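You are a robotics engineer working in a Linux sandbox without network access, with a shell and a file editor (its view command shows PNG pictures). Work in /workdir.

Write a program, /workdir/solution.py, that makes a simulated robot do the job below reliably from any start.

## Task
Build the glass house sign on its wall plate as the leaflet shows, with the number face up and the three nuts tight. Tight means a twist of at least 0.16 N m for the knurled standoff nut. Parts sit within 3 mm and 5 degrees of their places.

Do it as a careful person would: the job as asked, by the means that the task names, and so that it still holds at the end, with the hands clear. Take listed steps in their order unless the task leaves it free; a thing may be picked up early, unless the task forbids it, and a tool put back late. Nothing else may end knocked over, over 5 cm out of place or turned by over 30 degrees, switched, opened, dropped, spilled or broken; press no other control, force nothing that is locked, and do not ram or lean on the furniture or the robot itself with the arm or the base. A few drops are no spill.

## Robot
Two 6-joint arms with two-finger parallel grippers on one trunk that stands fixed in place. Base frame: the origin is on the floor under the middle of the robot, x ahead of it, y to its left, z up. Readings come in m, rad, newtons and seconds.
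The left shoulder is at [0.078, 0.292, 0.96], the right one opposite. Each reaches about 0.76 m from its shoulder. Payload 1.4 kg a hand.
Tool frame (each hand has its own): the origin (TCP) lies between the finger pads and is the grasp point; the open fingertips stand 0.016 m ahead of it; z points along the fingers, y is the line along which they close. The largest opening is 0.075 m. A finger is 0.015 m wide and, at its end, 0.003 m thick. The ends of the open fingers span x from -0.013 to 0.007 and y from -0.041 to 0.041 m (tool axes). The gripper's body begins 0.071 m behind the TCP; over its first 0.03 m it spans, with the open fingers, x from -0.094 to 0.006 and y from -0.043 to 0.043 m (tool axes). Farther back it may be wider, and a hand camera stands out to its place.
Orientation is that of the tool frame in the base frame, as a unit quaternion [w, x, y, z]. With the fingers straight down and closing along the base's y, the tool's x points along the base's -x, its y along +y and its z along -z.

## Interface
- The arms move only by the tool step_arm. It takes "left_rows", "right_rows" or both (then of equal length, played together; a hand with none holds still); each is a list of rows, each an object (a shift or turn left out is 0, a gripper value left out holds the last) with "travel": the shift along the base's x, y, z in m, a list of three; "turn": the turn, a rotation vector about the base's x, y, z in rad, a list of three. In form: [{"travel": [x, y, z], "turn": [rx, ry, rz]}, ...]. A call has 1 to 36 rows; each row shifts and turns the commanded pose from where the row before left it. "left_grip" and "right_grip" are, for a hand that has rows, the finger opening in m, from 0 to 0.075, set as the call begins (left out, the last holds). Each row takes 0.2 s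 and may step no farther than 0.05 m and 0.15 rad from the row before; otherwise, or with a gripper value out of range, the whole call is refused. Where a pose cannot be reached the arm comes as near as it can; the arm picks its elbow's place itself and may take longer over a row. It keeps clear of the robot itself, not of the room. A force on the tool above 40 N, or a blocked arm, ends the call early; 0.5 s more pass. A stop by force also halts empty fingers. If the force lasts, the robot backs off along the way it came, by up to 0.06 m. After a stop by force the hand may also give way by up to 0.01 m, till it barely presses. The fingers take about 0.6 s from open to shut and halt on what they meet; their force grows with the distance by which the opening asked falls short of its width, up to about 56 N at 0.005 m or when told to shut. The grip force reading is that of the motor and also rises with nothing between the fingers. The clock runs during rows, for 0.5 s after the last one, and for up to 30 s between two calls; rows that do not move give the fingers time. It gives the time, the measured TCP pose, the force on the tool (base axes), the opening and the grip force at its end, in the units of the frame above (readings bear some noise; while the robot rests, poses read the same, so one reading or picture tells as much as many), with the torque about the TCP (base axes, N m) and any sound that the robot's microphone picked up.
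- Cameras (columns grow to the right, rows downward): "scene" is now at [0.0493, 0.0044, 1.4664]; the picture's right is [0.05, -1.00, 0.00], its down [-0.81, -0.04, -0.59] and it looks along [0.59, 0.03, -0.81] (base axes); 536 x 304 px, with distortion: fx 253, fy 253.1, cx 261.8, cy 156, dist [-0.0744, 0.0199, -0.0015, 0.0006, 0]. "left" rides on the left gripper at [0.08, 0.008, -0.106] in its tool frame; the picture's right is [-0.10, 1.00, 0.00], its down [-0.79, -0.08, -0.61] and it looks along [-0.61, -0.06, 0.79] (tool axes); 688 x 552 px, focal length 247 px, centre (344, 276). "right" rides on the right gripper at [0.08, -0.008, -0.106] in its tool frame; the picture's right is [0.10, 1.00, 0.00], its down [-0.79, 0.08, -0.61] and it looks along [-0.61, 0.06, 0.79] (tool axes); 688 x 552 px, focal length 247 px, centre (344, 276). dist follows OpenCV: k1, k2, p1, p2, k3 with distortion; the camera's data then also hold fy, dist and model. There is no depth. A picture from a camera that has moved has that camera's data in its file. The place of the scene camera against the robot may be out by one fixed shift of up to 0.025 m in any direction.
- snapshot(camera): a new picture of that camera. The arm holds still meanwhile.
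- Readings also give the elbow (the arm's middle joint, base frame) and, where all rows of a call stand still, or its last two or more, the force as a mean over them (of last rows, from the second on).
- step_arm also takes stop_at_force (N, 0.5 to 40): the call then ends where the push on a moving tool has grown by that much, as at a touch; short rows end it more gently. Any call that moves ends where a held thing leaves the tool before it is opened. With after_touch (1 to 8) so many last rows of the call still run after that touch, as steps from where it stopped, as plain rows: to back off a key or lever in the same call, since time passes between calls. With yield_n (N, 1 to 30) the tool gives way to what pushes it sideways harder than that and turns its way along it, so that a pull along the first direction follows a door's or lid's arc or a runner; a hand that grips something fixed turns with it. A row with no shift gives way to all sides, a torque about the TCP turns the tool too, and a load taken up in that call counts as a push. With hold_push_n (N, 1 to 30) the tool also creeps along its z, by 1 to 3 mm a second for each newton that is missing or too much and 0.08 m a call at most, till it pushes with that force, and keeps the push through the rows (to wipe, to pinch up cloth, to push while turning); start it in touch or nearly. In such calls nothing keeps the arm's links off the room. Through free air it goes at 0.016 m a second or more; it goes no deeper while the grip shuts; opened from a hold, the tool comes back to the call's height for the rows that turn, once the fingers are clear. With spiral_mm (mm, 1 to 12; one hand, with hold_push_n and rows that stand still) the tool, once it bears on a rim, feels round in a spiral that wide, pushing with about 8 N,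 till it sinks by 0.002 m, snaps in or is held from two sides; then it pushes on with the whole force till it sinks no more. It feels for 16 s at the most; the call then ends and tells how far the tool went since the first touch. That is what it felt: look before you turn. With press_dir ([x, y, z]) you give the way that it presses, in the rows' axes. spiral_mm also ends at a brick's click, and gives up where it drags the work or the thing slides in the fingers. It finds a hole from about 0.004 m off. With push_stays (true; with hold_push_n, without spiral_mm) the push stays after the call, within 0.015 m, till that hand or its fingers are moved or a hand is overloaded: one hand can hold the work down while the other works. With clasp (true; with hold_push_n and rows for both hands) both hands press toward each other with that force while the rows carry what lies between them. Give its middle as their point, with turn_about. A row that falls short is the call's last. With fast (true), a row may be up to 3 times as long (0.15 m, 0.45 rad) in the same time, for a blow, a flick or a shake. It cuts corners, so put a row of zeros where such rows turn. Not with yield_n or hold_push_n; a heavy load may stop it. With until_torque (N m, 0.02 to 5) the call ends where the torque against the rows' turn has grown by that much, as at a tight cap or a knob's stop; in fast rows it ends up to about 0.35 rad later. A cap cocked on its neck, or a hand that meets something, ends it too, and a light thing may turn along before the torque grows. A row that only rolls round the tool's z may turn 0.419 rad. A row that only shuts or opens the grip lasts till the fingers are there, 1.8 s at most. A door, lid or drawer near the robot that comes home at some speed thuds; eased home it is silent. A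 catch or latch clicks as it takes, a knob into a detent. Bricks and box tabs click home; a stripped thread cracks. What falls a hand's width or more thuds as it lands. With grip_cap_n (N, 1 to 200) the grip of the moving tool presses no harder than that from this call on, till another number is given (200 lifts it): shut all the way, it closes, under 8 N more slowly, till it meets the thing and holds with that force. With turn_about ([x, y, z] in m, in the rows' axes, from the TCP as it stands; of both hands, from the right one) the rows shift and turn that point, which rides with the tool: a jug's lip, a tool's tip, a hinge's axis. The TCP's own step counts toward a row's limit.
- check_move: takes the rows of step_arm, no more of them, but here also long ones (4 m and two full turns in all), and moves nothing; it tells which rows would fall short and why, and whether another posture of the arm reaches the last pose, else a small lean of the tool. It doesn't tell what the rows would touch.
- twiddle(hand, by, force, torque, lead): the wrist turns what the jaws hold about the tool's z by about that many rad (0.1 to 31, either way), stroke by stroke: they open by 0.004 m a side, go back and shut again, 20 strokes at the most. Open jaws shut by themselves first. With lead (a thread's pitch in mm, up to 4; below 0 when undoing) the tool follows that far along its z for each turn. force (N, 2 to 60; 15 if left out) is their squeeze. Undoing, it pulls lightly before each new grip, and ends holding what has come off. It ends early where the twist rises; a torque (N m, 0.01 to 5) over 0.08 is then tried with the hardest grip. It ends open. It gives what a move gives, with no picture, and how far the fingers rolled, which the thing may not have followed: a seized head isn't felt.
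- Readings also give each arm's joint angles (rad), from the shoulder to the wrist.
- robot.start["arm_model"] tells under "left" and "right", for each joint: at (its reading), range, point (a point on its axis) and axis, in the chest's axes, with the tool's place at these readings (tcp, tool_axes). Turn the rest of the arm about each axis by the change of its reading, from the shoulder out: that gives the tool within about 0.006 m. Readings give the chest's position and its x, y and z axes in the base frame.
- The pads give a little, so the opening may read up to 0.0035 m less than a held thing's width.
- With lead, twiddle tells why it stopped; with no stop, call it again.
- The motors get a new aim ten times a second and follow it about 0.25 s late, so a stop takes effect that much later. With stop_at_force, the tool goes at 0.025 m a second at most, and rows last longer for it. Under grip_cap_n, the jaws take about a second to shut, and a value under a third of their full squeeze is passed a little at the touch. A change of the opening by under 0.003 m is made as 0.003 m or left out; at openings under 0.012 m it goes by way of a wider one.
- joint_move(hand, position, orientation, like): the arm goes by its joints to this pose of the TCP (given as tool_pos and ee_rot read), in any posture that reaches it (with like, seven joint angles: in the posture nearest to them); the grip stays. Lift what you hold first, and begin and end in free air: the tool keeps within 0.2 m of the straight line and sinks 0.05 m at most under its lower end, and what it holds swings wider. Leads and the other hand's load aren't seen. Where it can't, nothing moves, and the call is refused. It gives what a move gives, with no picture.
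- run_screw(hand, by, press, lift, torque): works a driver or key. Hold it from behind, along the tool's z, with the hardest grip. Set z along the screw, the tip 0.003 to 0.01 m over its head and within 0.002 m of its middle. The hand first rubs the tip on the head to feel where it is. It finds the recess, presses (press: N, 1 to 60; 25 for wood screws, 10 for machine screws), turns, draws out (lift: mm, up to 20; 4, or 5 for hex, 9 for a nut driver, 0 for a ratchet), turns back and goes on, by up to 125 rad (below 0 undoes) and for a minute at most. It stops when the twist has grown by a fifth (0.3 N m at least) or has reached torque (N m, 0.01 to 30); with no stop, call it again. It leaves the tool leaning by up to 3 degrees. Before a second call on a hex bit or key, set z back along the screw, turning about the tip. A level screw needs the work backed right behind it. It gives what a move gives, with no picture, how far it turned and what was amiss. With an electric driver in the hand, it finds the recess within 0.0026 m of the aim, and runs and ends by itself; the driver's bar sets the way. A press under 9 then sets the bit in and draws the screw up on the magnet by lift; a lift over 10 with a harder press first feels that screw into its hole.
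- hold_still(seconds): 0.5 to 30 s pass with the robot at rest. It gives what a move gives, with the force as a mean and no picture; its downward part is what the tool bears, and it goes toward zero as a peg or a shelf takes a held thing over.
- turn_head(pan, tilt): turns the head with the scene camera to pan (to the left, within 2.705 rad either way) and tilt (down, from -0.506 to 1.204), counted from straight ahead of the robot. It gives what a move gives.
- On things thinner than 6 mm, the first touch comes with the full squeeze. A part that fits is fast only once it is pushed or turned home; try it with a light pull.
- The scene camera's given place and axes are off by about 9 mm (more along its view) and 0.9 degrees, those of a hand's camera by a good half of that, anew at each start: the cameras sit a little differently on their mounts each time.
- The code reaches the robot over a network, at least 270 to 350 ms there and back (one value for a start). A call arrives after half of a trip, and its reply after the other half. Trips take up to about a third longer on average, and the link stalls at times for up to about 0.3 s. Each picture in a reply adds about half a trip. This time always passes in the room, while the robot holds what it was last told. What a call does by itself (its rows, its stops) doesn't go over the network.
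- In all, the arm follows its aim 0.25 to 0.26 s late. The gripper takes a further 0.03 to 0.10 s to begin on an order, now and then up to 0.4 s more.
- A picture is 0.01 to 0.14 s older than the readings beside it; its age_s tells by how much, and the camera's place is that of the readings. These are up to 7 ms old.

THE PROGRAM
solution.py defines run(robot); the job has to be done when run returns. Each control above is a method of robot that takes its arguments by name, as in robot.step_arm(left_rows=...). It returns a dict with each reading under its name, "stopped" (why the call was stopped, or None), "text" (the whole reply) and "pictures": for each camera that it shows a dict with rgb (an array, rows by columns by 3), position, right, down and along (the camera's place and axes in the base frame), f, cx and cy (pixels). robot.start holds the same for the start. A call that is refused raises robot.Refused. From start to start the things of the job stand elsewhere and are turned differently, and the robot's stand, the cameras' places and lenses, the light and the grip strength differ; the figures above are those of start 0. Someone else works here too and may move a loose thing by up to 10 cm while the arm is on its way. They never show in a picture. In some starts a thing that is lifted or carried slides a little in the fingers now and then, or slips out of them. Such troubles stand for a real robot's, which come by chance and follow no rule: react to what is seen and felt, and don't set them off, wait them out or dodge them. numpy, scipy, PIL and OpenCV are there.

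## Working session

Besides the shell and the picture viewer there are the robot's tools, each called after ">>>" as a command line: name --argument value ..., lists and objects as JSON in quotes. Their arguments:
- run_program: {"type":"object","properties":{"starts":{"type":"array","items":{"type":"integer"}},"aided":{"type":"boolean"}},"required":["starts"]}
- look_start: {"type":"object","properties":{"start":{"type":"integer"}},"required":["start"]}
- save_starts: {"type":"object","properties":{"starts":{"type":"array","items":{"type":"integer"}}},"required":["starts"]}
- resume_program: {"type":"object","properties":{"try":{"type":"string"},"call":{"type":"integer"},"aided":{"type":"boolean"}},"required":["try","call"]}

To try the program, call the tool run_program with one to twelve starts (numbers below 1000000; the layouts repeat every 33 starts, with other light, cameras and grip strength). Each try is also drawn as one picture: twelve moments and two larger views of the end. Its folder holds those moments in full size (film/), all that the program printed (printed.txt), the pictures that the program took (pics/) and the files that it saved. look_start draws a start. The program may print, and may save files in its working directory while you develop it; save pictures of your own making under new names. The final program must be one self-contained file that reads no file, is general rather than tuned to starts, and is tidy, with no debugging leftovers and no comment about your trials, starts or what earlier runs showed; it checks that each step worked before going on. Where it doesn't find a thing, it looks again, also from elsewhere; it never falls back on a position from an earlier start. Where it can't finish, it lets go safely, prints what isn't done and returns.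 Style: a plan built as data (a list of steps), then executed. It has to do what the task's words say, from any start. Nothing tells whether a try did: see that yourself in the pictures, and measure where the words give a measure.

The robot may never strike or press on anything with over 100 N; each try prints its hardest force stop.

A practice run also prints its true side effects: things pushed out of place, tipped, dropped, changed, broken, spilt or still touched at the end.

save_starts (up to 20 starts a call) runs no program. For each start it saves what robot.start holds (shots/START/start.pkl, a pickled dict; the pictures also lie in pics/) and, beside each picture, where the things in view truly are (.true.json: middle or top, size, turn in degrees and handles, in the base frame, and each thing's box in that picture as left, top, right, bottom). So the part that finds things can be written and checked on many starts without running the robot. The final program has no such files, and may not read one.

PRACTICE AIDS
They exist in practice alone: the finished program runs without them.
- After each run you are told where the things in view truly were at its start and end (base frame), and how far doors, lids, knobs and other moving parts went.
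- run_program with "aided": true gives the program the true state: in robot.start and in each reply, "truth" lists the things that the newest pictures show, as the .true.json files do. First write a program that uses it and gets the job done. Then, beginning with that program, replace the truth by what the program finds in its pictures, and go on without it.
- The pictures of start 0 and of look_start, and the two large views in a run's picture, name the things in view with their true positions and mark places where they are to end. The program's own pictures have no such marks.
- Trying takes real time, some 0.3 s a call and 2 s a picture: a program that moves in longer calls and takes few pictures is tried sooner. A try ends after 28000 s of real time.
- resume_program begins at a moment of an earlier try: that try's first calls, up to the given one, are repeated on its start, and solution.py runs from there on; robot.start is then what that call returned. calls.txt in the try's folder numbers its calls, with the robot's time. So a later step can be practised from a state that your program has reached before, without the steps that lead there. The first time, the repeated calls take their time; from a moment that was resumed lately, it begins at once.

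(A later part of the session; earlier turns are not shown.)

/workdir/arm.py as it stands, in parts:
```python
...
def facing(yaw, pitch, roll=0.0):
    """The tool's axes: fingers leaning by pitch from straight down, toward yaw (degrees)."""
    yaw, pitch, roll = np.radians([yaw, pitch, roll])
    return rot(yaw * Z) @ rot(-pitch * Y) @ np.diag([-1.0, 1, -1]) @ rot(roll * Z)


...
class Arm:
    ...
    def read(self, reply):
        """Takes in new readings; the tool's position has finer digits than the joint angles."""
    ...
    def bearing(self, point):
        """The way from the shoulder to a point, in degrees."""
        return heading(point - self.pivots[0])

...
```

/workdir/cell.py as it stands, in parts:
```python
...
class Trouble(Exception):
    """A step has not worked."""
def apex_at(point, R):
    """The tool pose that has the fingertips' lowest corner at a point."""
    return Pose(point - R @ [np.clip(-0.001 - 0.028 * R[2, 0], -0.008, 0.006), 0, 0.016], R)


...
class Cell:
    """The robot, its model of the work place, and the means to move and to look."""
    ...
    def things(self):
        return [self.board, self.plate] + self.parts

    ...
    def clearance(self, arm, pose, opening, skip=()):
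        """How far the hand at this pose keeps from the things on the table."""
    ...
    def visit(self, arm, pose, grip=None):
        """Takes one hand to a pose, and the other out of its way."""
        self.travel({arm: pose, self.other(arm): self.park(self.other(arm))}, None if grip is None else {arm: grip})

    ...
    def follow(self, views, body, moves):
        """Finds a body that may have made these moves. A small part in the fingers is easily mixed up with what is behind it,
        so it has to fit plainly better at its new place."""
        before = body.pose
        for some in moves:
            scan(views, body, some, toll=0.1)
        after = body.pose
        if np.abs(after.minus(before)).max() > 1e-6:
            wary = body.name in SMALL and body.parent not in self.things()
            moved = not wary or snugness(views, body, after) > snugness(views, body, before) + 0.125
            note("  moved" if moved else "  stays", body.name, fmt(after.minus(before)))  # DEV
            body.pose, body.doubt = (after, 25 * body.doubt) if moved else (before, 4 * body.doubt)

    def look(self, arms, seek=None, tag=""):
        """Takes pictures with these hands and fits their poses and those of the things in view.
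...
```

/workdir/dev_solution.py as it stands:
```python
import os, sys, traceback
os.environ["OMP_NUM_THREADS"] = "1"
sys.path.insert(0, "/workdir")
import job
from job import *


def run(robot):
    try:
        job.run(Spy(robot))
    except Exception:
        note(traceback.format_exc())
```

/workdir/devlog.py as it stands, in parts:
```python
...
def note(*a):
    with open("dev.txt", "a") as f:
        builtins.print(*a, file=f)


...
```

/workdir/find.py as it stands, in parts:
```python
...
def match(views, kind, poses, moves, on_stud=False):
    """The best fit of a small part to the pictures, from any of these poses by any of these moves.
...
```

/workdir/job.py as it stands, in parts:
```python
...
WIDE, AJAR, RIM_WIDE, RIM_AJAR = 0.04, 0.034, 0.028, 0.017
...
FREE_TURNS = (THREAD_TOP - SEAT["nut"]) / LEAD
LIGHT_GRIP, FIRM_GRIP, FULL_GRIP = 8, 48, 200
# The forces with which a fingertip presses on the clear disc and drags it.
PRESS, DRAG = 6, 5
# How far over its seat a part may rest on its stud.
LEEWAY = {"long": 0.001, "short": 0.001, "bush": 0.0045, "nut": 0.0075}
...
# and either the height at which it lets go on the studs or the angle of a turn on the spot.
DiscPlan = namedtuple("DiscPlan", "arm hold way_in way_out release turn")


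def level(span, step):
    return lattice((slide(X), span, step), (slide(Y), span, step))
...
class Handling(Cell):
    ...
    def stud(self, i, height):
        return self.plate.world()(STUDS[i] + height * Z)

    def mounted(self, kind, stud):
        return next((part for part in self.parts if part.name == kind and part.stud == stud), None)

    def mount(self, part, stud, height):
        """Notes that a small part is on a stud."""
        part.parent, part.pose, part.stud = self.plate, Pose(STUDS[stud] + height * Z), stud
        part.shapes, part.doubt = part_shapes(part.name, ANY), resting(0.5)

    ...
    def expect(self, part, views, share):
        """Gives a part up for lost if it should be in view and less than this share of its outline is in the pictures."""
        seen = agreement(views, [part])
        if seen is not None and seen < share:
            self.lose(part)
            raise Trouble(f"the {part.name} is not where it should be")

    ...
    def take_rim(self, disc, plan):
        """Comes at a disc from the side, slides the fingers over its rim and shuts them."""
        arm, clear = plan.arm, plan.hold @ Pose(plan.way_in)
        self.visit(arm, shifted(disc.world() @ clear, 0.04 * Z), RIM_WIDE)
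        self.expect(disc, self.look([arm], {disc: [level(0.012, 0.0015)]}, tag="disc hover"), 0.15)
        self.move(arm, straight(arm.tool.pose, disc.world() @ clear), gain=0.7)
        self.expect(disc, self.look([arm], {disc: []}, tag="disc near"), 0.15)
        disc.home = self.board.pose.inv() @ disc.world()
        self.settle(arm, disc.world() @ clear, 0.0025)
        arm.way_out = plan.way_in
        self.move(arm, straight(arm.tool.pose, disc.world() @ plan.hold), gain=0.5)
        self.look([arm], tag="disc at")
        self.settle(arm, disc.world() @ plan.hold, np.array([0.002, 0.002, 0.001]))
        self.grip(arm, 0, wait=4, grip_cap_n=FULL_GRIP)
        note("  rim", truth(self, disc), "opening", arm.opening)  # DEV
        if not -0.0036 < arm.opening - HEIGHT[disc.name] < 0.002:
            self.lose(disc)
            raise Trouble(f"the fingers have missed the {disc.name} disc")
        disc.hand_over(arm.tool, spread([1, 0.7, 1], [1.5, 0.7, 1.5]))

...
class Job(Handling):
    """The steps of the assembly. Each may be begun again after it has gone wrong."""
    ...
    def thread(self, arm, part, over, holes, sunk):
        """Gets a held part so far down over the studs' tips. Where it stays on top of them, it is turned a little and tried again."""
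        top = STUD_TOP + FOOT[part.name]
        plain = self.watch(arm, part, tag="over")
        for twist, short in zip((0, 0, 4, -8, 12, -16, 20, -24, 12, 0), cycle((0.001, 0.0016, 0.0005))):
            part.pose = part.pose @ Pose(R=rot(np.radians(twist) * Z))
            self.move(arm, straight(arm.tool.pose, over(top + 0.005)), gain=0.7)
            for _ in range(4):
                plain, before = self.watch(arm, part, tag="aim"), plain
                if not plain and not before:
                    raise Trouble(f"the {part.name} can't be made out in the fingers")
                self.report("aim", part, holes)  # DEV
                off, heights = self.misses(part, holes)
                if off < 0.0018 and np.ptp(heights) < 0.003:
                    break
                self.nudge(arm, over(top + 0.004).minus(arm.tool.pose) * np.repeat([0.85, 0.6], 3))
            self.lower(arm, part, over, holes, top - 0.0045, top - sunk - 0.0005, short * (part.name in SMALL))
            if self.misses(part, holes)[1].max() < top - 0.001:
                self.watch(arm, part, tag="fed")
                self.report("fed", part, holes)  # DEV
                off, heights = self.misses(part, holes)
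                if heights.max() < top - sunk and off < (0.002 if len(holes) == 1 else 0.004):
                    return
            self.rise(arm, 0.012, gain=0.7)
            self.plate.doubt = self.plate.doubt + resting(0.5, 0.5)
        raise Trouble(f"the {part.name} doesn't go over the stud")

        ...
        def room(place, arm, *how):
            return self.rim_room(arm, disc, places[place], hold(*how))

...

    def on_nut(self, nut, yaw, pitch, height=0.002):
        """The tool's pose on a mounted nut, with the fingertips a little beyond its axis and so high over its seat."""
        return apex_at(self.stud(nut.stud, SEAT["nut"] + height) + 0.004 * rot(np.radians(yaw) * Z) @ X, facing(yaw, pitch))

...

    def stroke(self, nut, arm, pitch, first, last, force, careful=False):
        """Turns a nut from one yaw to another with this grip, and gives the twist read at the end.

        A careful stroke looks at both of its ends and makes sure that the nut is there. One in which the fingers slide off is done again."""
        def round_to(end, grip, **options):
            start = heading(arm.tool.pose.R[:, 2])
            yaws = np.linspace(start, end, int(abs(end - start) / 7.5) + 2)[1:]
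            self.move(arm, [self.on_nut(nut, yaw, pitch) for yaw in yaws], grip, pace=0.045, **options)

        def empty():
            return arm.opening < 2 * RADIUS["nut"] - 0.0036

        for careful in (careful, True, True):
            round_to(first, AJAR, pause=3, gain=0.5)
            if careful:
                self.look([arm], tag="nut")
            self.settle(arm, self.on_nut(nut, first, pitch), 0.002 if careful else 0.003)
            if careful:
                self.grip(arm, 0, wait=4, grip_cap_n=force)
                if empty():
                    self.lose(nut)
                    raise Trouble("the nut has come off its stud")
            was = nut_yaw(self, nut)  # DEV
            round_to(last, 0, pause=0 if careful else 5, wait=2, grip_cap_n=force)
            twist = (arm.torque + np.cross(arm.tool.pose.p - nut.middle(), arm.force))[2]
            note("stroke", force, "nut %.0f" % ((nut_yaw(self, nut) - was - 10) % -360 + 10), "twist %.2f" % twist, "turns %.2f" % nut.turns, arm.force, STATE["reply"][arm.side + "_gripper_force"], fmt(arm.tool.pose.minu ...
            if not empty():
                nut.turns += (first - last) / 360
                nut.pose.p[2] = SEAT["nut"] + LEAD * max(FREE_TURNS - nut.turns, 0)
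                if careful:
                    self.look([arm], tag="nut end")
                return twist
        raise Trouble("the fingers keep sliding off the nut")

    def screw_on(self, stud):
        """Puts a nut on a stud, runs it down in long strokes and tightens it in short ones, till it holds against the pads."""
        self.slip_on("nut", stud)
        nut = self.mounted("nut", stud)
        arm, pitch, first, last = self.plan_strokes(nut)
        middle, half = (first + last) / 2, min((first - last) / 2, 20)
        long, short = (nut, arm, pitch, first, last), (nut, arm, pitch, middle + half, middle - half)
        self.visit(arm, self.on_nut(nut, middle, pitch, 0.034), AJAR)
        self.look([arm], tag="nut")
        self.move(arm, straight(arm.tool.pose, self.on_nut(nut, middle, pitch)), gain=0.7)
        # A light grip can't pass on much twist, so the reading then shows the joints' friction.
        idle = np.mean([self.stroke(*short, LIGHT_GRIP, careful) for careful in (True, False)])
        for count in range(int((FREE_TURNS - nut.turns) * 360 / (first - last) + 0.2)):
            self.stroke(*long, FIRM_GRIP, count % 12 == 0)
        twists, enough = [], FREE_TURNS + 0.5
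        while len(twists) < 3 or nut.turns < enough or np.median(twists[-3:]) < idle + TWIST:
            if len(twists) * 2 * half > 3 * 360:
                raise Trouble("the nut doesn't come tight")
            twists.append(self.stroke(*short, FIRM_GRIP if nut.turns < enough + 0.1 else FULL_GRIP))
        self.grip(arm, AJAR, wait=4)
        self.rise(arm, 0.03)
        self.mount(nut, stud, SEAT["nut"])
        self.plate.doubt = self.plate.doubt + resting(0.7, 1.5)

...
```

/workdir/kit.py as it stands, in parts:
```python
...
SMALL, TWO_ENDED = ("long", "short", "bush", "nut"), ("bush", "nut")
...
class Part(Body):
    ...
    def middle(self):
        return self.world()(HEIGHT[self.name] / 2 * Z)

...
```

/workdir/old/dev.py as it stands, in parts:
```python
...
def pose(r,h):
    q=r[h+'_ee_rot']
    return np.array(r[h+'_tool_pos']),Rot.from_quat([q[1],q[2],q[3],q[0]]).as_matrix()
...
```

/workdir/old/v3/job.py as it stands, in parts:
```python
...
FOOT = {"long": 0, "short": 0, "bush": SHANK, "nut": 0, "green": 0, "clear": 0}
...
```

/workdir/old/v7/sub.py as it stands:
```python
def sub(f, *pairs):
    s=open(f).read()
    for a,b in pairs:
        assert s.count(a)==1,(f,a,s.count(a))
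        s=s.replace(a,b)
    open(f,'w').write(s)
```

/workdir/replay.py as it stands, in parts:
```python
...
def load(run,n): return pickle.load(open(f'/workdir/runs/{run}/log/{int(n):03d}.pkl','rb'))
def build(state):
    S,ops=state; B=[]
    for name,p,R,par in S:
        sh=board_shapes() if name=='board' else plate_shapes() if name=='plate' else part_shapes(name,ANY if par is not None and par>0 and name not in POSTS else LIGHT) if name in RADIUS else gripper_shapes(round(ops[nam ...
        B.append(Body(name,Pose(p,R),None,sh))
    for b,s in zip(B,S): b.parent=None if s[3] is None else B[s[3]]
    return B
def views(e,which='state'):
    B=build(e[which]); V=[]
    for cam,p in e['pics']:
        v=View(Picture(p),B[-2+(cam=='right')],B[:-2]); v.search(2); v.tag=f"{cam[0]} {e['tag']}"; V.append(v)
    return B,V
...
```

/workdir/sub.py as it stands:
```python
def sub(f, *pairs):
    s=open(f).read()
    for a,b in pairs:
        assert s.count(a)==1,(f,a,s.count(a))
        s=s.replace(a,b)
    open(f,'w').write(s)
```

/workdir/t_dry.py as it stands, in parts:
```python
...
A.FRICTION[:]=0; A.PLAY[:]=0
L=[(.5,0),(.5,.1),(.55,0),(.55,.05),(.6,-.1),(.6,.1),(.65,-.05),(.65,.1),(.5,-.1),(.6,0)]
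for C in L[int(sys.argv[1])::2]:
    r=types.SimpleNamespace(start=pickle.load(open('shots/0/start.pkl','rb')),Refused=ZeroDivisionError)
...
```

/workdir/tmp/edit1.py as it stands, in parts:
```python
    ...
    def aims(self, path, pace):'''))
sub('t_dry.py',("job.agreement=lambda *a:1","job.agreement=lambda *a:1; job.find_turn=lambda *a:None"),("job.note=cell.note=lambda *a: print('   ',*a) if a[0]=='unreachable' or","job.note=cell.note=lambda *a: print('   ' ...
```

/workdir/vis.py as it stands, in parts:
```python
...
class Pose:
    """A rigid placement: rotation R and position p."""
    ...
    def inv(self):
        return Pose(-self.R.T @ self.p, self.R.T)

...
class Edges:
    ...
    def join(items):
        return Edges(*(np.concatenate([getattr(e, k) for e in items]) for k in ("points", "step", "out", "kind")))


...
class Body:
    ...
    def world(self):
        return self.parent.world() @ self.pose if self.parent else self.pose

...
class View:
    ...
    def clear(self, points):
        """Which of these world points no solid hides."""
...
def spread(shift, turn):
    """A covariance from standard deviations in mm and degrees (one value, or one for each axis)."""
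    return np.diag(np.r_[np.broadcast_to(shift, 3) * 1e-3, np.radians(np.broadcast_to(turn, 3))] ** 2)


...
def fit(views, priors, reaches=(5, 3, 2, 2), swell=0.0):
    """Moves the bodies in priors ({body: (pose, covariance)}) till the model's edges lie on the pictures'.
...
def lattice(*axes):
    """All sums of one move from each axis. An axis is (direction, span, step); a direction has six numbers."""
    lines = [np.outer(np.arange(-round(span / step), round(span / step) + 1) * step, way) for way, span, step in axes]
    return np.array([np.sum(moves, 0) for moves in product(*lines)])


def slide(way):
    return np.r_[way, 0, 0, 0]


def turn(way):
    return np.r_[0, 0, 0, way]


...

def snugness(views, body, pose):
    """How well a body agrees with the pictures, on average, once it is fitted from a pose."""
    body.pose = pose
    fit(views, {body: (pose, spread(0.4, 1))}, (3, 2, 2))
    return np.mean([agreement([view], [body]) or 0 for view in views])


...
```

```bash
cd /workdir && export OMP_NUM_THREADS=1 && cat > t_strokes.py <<'E'
import pickle,types,job,sys
from job import *
for C in [(.65,-.05),(.65,0),(.66,0),(.65,.05)][int(sys.argv[1])::2]:
    r=types.SimpleNamespace(start=pickle.load(open('shots/0/start.pkl','rb')))
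    c=Job(r); c.board.pose=Pose([*C,0.76])
    n={}
    for p in c.parts:
        if p.name in POSTS: p.parent,p.pose=c.plate,Pose(SEAT[p.name]*Z)
        else:
            i=n[p.name]=n.get(p.name,-1)+1
            if p.name!='nut' or i==0: c.mount(p,i,SEAT[p.name])
    nut=c.mounted('nut',0)
    skip = [c.plate] + [part for part in c.parts if part.stud == nut.stud]
    for ahead,lift in ((0.004,0.002),(0,0.002),(0,0.005),(-0.002,0.005)):
      out=[]
      for arm, pitch in product(c.arms, (55, 58, 60, 62, 65)):
        o=[]
        for spare in (0.07, 0.04,0.02):
            yaws=[]; why=''
            for way in (1,-1):
                for yaw in arm.bearing(nut.middle()) + way * np.arange(0, 46, 5):
                    poses = [apex_at(c.stud(0,SEAT['nut']+h)+ahead*rot(np.radians(yaw)*Z)@X,facing(yaw,pitch)) for h in (0.028, lift-0.002)]
                    if arm.room(poses, spare) < spare: why+='r'; break
                    if c.clearance(arm, poses[1], AJAR, skip) < 0.004: why+='c'; break
                    yaws.append(yaw)
            if yaws: o.append('%d%s'%(round(np.ptp(yaws)),why))
            else: o.append('-')
        if o[-1]!='-': out.append(f"{arm.side[0]}{pitch} "+'/'.join(o))
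      print(C,ahead,lift,' | '.join(out))
E
python t_strokes.py 0 > tmp/d0.txt & python t_strokes.py 1 > tmp/d1.txt; wait; cat tmp/d0.txt tmp/d1.txt
```

```text
(0.65, -0.05) 0.004 0.002 r55 20rr/25rc/25rc | r58 25rc/30rc/30rc
(0.65, -0.05) 0 0.002 r55 30rr/40rr/40rr | r58 50rr/50rr/50rr | r60 35rc/35rc/35rc
(0.65, -0.05) 0 0.005 r55 30rr/40rr/40rr | r58 50rr/50rr/50rr | r60 45rc/45rc/45rc | r62 30rc/35rc/35rc
(0.65, -0.05) -0.002 0.005 l65 10cr/15cr/15cr | r55 30rr/40rr/40rr | r58 50rr/50rr/50rr | r60 60rr/60rr/60rr | r62 35rc/40rc/40rc
(0.66, 0) 0.004 0.002 
(0.66, 0) 0 0.002 l60 -/15cr/15cr | r60 -/15rc/15rc | r62 10rc/15rc/15rc
(0.66, 0) 0 0.005 l60 -/20rr/20rr | l62 10cr/15cr/15cr | r60 -/20rr/20rr | r62 15rc/20rc/20rc
(0.66, 0) -0.002 0.005 l60 10rr/20rr/20rr | l62 20cr/25cr/25cr | r60 10rr/20rr/20rr | r62 20rc/25rc/25rc
(0.65, 0) 0.004 0.002 l58 -/10rr/10rr | l60 10cr/15cr/15cr | r58 -/10rr/10rr | r60 10rc/15rc/15rc
(0.65, 0) 0 0.002 l58 0rr/20rr/20rr | l60 20cr/25cr/25cr | l62 20cr/25cr/25cr | r58 0rr/20rr/20rr | r60 20rc/25rc/25rc | r62 20rc/25rc/25rc
(0.65, 0) 0 0.005 l58 0rr/20rr/20rr | l60 30rr/40rr/40rr | l62 20cr/25cr/25cr | r58 0rr/20rr/20rr | r60 30rr/40rr/40rr | r62 25rc/30rc/30rc
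(0.65, 0) -0.002 0.005 l58 10rr/30rr/30rr | l60 30rr/40rr/40rr | l62 25cr/30cr/30cr | r58 10rr/30rr/30rr | r60 30rr/40rr/40rr | r62 25rc/30rc/30rc
(0.65, 0.05) 0.004 0.002 l55 20rr/30rr/30rr | l58 25cr/30cr/30cr
(0.65, 0.05) 0 0.002 l55 30rr/40rr/40rr | l58 50rr/50rr/50rr | l60 35cr/35cr/35cr
(0.65, 0.05) 0 0.005 l55 30rr/40rr/40rr | l58 50rr/50rr/50rr | l60 45cr/45cr/45cr | l62 30cr/35cr/35cr
(0.65, 0.05) -0.002 0.005 l55 30rr/40rr/40rr | l58 50rr/50rr/50rr | l60 60rr/60rr/60rr | l62 35cr/40cr/40cr | r65 10rc/15rc/15rc
```

```bash
cd /workdir && cat > ed_tmp.py <<'E'
from sub import sub
s=open('job.py').read()
a=s.index('    def on_nut(self'); b=s.index('    def stroke(self')
s=s[:a]+'''    def on_nut(self, nut, plan, yaw, up=0.0):
        """The tool's pose on a mounted nut at a yaw, or so far above it."""
        point = self.stud(nut.stud, SEAT["nut"] + up) + rot(np.radians(yaw) * Z) @ NUT_HOLDS[plan.hold]
        return apex_at(point, facing(yaw, plan.pitch))

    def plan_strokes(self, nut):
        """Chooses the hand, its lean, its hold and the widest range of yaws in which it can turn a nut."""
        skip, choices = [self.plate] + [part for part in self.parts if part.stud == nut.stud], []
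        for arm, pitch, hold in product(self.arms, (45, 50, 55, 58, 60, 62), range(len(NUT_HOLDS))):
            plan, rooms = StrokePlan(arm, pitch, hold, 0, 0), {}
            for way in (1, -1):
                for yaw in arm.bearing(nut.middle()) + way * np.arange(0, 46, 5):
                    poses = [self.on_nut(nut, plan, yaw, up) for up in (0.026, -0.002)]
                    room = arm.room(poses, 0.03)
                    if room < 0.03 or self.clearance(arm, poses[1], AJAR, skip) < 0.004:
                        break
                    rooms[yaw] = room
            for spare in (0.11, 0.07, 0.03):
                yaws = [yaw for yaw, room in rooms.items() if room > spare]
                if len(yaws) > 3:
                    merit = 50 * np.log(np.ptp(yaws)) - pitch - 12 * hold + 400 * spare
                    choices.append((merit, plan._replace(first=max(yaws), last=min(yaws))))
        if not choices:
            raise Trouble("no hand can turn the nut")
        plan = max(choices, key=lambda choice: choice[0])[1]  # DEV
        note("strokes", plan.arm.side, plan.pitch, plan.hold, round(plan.first), round(plan.last))  # DEV
        return max(choices, key=lambda choice: choice[0])[1]

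'''+s[b:]
open('job.py','w').write(s)
sub('job.py',
('def stroke(self, nut, arm, pitch, first, last, force, careful=False):','def stroke(self, nut, plan, force, careful=False):'),
('''"""Turns a nut from one yaw to another with this grip''','''"""Turns a nut by one stroke with this grip'''),
('''        def round_to(end, grip, **options):
''','''        arm, first, last = plan.arm, plan.first, plan.last

        def round_to(end, grip, **options):
'''),
('[self.on_nut(nut, yaw, pitch) for yaw in yaws]','[self.on_nut(nut, plan, yaw) for yaw in yaws]'),
('self.on_nut(nut, first, pitch)','self.on_nut(nut, plan, first)'),
('self.on_nut(nut, last, pitch)','self.on_nut(nut, plan, last)'),
('''        arm, pitch, first, last = self.plan_strokes(nut)
        middle, half = (first + last) / 2, min((first - last) / 2, 20)
        long, short = (nut, arm, pitch, first, last), (nut, arm, pitch, middle + half, middle - half)
        self.visit(arm, self.on_nut(nut, middle, pitch, 0.034), AJAR)
''','''        long = self.plan_strokes(nut)
        arm, middle, half = long.arm, (long.first + long.last) / 2, min((long.first - long.last) / 2, 20)
        short = long._replace(first=middle + half, last=middle - half)
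        self.visit(arm, self.on_nut(nut, long, middle, 0.03), AJAR)
'''),
('self.on_nut(nut, middle, pitch)), gain','self.on_nut(nut, long, middle)), gain'),
('self.stroke(*short, LIGHT_GRIP, careful)','self.stroke(nut, short, LIGHT_GRIP, careful)'),
('* 360 / (first - last) + 0.2)','* 360 / (long.first - long.last) + 0.2)'),
('self.stroke(*long, FIRM_GRIP, count % 12 == 0)','self.stroke(nut, long, FIRM_GRIP, count % 15 == 0)'),
('self.stroke(*short, FIRM_GRIP if','self.stroke(nut, short, FIRM_GRIP if'),
('''LIGHT_GRIP, FIRM_GRIP, FULL_GRIP = 8, 48, 200
''','''LIGHT_GRIP, FIRM_GRIP, FULL_GRIP = 8, 48, 200
# How far beyond its axis and over its seat the fingertips hold a nut to turn it; the best first.
NUT_HOLDS = [(0.004, 0, 0.002), (0, 0, 0.004), (-0.002, 0, 0.005)]
'''),
('''DiscPlan = namedtuple("DiscPlan", "arm hold way_in way_out release turn")
''','''DiscPlan = namedtuple("DiscPlan", "arm hold way_in way_out release turn")
# A hand, its pitch, the number of its hold on a nut, and the yaws at which a stroke begins and ends.
StrokePlan = namedtuple("StrokePlan", "arm pitch hold first last")
'''))
sub('t_dry.py',("L=[(.5,0),(.5,.1),(.55,0),(.55,.05),(.6,-.1),(.6,.1),(.65,-.05),(.65,.1),(.5,-.1),(.6,0)]","L=[(.5,0),(.5,.1),(.55,0),(.55,.05),(.6,-.1),(.6,.1),(.65,-.05),(.65,.1),(.65,0),(.6,0),(.6,-.05),(.6,.05),(.657,0),(.492,0)]"))
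E
python ed_tmp.py && rm ed_tmp.py && export OMP_NUM_THREADS=1 && (python t_dry.py 0 v > tmp/d0.txt 2>&1 & python t_dry.py 1 v > tmp/d1.txt 2>&1; wait; grep -v -E "hold|stir" tmp/d0.txt tmp/d1.txt | cut -d: -f2- | tr '\n' ';' | sed 's/  */ /g; s/strokes//g; s/\(cpu [0-9]*\);/\1\n/g')
```

```text
  left 45 0 14 -76;  left 45 0 13 -77;  left 45 0 5 -85;(0.5, 0) True sim 1170 cpu 47
  left 50 0 6 -64;  left 45 0 16 -74;  left 45 0 9 -81;(0.55, 0) True sim 1150 cpu 46
  right 55 0 59 -21;  right 45 0 70 -20;  right 45 0 62 -28;(0.6, -0.1) True sim 1145 cpu 24
  right 58 1 46 -4;  right 62 0 72 -18;  right 50 0 65 -25;(0.65, -0.05) True sim 1192 cpu 18
  left 60 1 -10 -40;  left 58 0 21 -69;  right 58 0 69 -21;(0.65, 0) True sim 1298 cpu 19
  right 55 0 58 -12;  left 50 0 14 -76;  right 45 0 67 -23;(0.6, -0.05) True sim 1149 cpu 25
  left 62 2 -15 -40;  left 58 0 21 -69;  right 58 0 69 -21;(0.657, 0) True sim 1381 cpu 21
  left 45 0 23 -67;  left 45 0 24 -66;  left 45 0 15 -75;(0.5, 0.1) True sim 1140 cpu 61
  left 50 0 20 -70;  left 45 0 21 -69;  left 45 0 13 -77;(0.55, 0.05) True sim 1163 cpu 54
  left 50 0 16 -54;  left 45 0 28 -62;  left 45 0 20 -70;(0.6, 0.1) True sim 1162 cpu 23
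  left 58 1 8 -42;  left 50 0 30 -60;  left 55 0 22 -68;(0.65, 0.1) True sim 1223 cpu 16
  left 58 1 3 -57;  left 45 0 19 -71;  right 45 0 71 -19;(0.6, 0) True sim 1174 cpu 25
  left 58 1 17 -63;  left 45 0 23 -67;  left 50 0 15 -75;(0.6, 0.05) True sim 1139 cpu 23
  left 45 0 13 -77;  left 45 0 13 -77;  left 45 0 5 -85;(0.492, 0) True sim 1172 cpu 39
```

```bash
cd /workdir && python - <<'E'
import re,glob,numpy as np,collections
D=collections.defaultdict(list)
for f in glob.glob('runs/02[34]_*/dev.txt'):
    for l in open(f):
        m=re.match(r'look#(\d+) (over|aim|fed|disc near|disc hover) \| (green|clear) \[.*?\] (-?[\d.]+)/?(-?[\d.]+)?',l)
        if m: D[m[3],m[2]].append([float(x) for x in m.groups()[3:] if x])
for k in sorted(D): print(k,len(D[k]),np.sort(np.array(D[k]),0)[:3].T.tolist())
E
python - <<'E'
import sys; sys.path.insert(0,'/workdir')
from sub import sub
sub('/workdir/job.py',('merit = 50 * np.log(np.ptp(yaws)) - pitch - 12 * hold + 400 * spare','merit = 50 * np.log(np.ptp(yaws)) - pitch - 12 * hold + 400 * spare - 10 * np.linalg.norm(nut.middle() - arm.pivots[0])'))
E
export OMP_NUM_THREADS=1; cat > t_follow.py <<'E'
from replay import *
import cell,job
cell.note=print
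for run,n in (('024_start9',107),('024_start12',106),('024_start19',55),('024_start59',117),('024_start5',135)):
    e=load(run,n); B,V=views(e); B0=build(e['before'])
    j=next(j for j,b in enumerate(B) if b.name in SMALL and b.parent.name in('left','right'))
    part=B[j]; part.pose=B0[j].pose; part.doubt=spread(.5,1)
    x,y,z=part.parent.pose.R.T
    c=type('C',(),{'things':lambda s:B[:-4]})()
    cell.Cell.follow(c,V,part,[lattice((slide(x), 0.008, 0.001), (slide(z), 0.008, 0.001), (turn(y), 0.28, 0.07))])
E
python t_follow.py; cmp solution.py dev_solution.py; mkdir -p old/v8; cp vis.py kit.py arm.py find.py cell.py job.py old/v8
```

```text
('clear', 'aim') 25 [[0.13, 0.34, 0.35], [0.78, 0.79, 0.79]]
('clear', 'disc hover') 12 [[0.24, 0.36, 0.37]]
('clear', 'disc near') 12 [[0.01, 0.05, 0.17]]
('clear', 'fed') 13 [[0.11, 0.31, 0.44], [0.81, 0.85, 0.85]]
('clear', 'over') 12 [[0.18, 0.34, 0.41], [0.66, 0.68, 0.69]]
('green', 'aim') 23 [[0.4, 0.86, 0.9], [0.84, 0.84, 0.84]]
('green', 'disc hover') 22 [[-1.0, -1.0, -1.0]]
('green', 'disc near') 19 [[0.59, 0.84, 0.85]]
('green', 'fed') 12 [[0.43, 0.92, 0.93], [0.88, 0.88, 0.88]]
('green', 'over') 12 [[0.39, 0.84, 0.87], [0.6, 0.85, 0.86]]
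  stays bush [-3.0 -0.0 -2.0 ; -0.0 8.0 0.0]
  stays bush [-3.0 0.0 -3.0 ; -0.0 4.0 -0.0]
  moved short [6.0 -0.0 7.0 ; 0.0 -0.0 -0.0]
  stays nut [-2.0 -0.0 -4.0 ; -0.0 -16.0 -0.0]
  moved nut [-2.0 0.0 6.0 ; 0.0 0.0 0.0]
```

```bash
cd /workdir && export OMP_NUM_THREADS=1; python - <<'E'
from sub import sub
sub('job.py',('''        self.expect(disc, self.look([arm], {disc: []}, tag="disc near"), 0.15)
''','''        self.look([arm], {disc: []}, tag="disc near")
'''),
('if not plain and not before:','if not plain and not before and part.name in SMALL:'))
sub('vis.py',('def snugness(views, body, pose):','def snugness(views, body, pose, doubt):'),('fit(views, {body: (pose, spread(0.4, 1))}, (3, 2, 2))','fit(views, {body: (pose, doubt)}, (4, 3, 2, 2), swell=0.5)'))
sub('cell.py',('''            wary = body.name in SMALL and body.parent not in self.things()
            moved = not wary or snugness(views, body, after) > snugness(views, body, before) + 0.125
''','''            options = [(after, 25 * body.doubt), (before, 4 * body.doubt)]
            wary = body.name in SMALL and body.parent not in self.things()
            moved = not wary or snugness(views, body, *options[0]) > snugness(views, body, *options[1]) + 0.125
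'''),('body.pose, body.doubt = (after, 25 * body.doubt) if moved else (before, 4 * body.doubt)','body.pose, body.doubt = options[0 if moved else 1]'))
E
cat > t_follow.py <<'E'
from replay import *
import cell,job,re,os
said=[]
cell.note=lambda *a: said.append(a[0].strip())
for run in sorted(os.listdir('runs')):
    if not run[:3] in ('024',): continue
    L=open(f'runs/{run}/dev.txt').read().split('\n')
    for i,l in enumerate(L):
        m=re.match(r'  moved (long|short|bush|nut) ',l)
        k=m and re.match(r'look#(\d+) (over|aim|fed)',L[i+1])
        if not k: continue
        e=load(run,k[1]); B,V=views(e); B0=build(e['before'])
        j=next(j for j,b in enumerate(B) if b.name in SMALL and b.parent.name in('left','right'))
        part=B[j]; part.pose=B0[j].pose; part.doubt=e['priors'][j][2]/25
        C=[np.array([t['centre'][0]+0.02,t['centre'][1],0.76]) for t in e['truth'] if 'board' in t['name']]
        def err():
            p=B[0].pose.inv()(part.world()((HEIGHT[m[1]]-FOOT[m[1]])/2*Z))
            t=min([t for t in e['truth'] if m[1] in t['name']],key=lambda t:np.linalg.norm(t['centre']-C[0]-p))
            return '%.1f t%s/%.0f'%(np.linalg.norm(t['centre']-C[0]-p)*1e3,t['tilt'],np.degrees(np.arccos(part.world().R[2,2])))
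        e0=err()
        x,y,z=part.parent.pose.R.T
        c=type('C',(),{'things':lambda s:B[:-4]})(); said.clear()
        cell.Cell.follow(c,V,part,[lattice((slide(x), 0.008, 0.001), (slide(z), 0.008, 0.001), (turn(y), 0.28, 0.07))])
        fit(V,{part:(part.pose,part.doubt)},(4,3,2,2),swell=0.5)
        print(run[9:],k[1],k[2],m[1],e0,said,err(),end=' | ')
E
python t_follow.py
```

```text
11 84 over bush 1.3 t4/0 ['stays'] 0.6 t4/4 | 11 89 aim bush 4.2 t11/0 ['moved'] 1.1 t11/12 | 11 120 over nut 1.3 t1/1 ['stays'] 0.4 t1/2 | 11 124 fed nut 3.1 t0/1 ['stays'] 1.4 t0/1 | 12 52 over short 2.1 t0/0 [] 0.8 t0/0 | 12 106 fed bush 0.6 t1/0 ['stays'] 0.7 t1/1 | 12 107 aim bush 3.8 t3/1 ['moved'] 0.7 t3/3 | 12 118 fed bush 0.9 t11/1 ['stays'] 0.8 t11/6 | 12 141 aim nut 2.3 t2/0 ['stays'] 1.0 t2/1 | 12 164 over nut 3.0 t1/1 ['stays'] 1.1 t1/3 | 14 115 fed nut 2.0 t0/0 ['stays'] 1.3 t0/0 | 14 145 over nut 5.0 t0/3 ['moved'] 4.7 t0/4 | 16 111 over nut 1.4 t1/1 ['stays'] 0.9 t1/4 | 16 126 over nut 1.1 t2/1 [] 0.4 t2/2 | 19 55 over short 9.3 t1/1 ['moved'] 1.0 t1/2 | 20 53 over short 1.8 t1/1 ['stays'] 1.0 t1/1 | 20 84 fed bush 1.1 t9/0 ['stays'] 0.9 t9/5 | 20 85 aim bush 4.6 t1/0 ['stays'] 4.8 t1/1 | 20 140 over nut 1.7 t0/0 ['stays'] 1.1 t0/2 | 20 172 over nut 7.2 t0/1 ['moved'] 13.4 t0/1 | 20 173 aim nut 15.2 t0/0 ['stays'] 13.9 t0/1 | 20 186 over nut 7.2 t0/3 ['stays'] 3.0 t0/2 | 20 199 over nut 8.8 t0/3 ['moved'] 13.5 t0/1 | 22 20 over long 1.4 t1/1 [] 0.8 t1/1 | 22 90 fed bush 0.2 t3/0 ['stays'] 0.3 t3/1 | 22 91 aim bush 4.8 t2/0 ['moved'] 5.3 t2/3 | 22 93 fed bush 5.4 t2/1 ['stays'] 5.2 t2/0 | 22 104 fed bush 0.8 t10/0 ['moved'] 0.9 t10/12 | 23 115 over nut 1.8 t0/0 ['stays'] 0.7 t0/2 | 23 145 over nut 2.2 t0/1 ['stays'] 0.7 t0/2 | 23 146 aim nut 1.6 t2/1 ['stays'] 0.7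 t2/2 | 27 91 over bush 1.1 t1/0 ['stays'] 0.4 t1/1 | 5 49 over short 1.3 t1/1 ['stays'] 0.3 t1/0 | 5 88 aim nut 1.5 t5/1 ['stays'] 1.2 t5/0 | 5 110 over nut 1.2 t1/0 ['stays'] 0.5 t1/1 | 5 122 over nut 1.6 t0/2 ['stays'] 0.3 t0/1 | 5 135 over nut 6.1 t0/2 ['moved'] 0.3 t0/1 | 59 77 over bush 1.4 t3/0 ['stays'] 1.0 t3/1 | 59 78 aim bush 7.3 t6/0 ['moved'] 0.9 t6/6 | 59 99 fed nut 1.6 t0/0 ['stays'] 0.8 t0/2 | 59 115 aim nut 1.9 t0/0 [] 1.3 t0/1 | 59 117 fed nut 3.4 t31/0 ['moved'] 1.4 t31/28 | 59 133 aim nut 1.9 t0/0 ['stays'] 1.9 t0/1 | 9 107 fed bush 1.7 t1/1 ['stays'] 1.6 t1/1 | 9 108 aim bush 4.1 t9/1 ['moved'] 3.6 t9/12 | 9 114 fed bush 3.0 t21/0 ['moved'] 5.6 t21/6 | 9 115 aim bush 4.6 t15/0 ['stays'] 3.3 t15/3 | 
```

```bash
cd /workdir && export OMP_NUM_THREADS=1; sed -i 's/^for C in L\[int(sys.argv\[1\])::2\]:/for C in (L[int(sys.argv[1])::2] if sys.argv[1] in "01" else L[8:9]):/' t_dry.py && python t_dry.py q && cp vis.py kit.py arm.py find.py cell.py job.py old/v8
```

```text
(0.65, 0) True sim 1298 cpu 24
```

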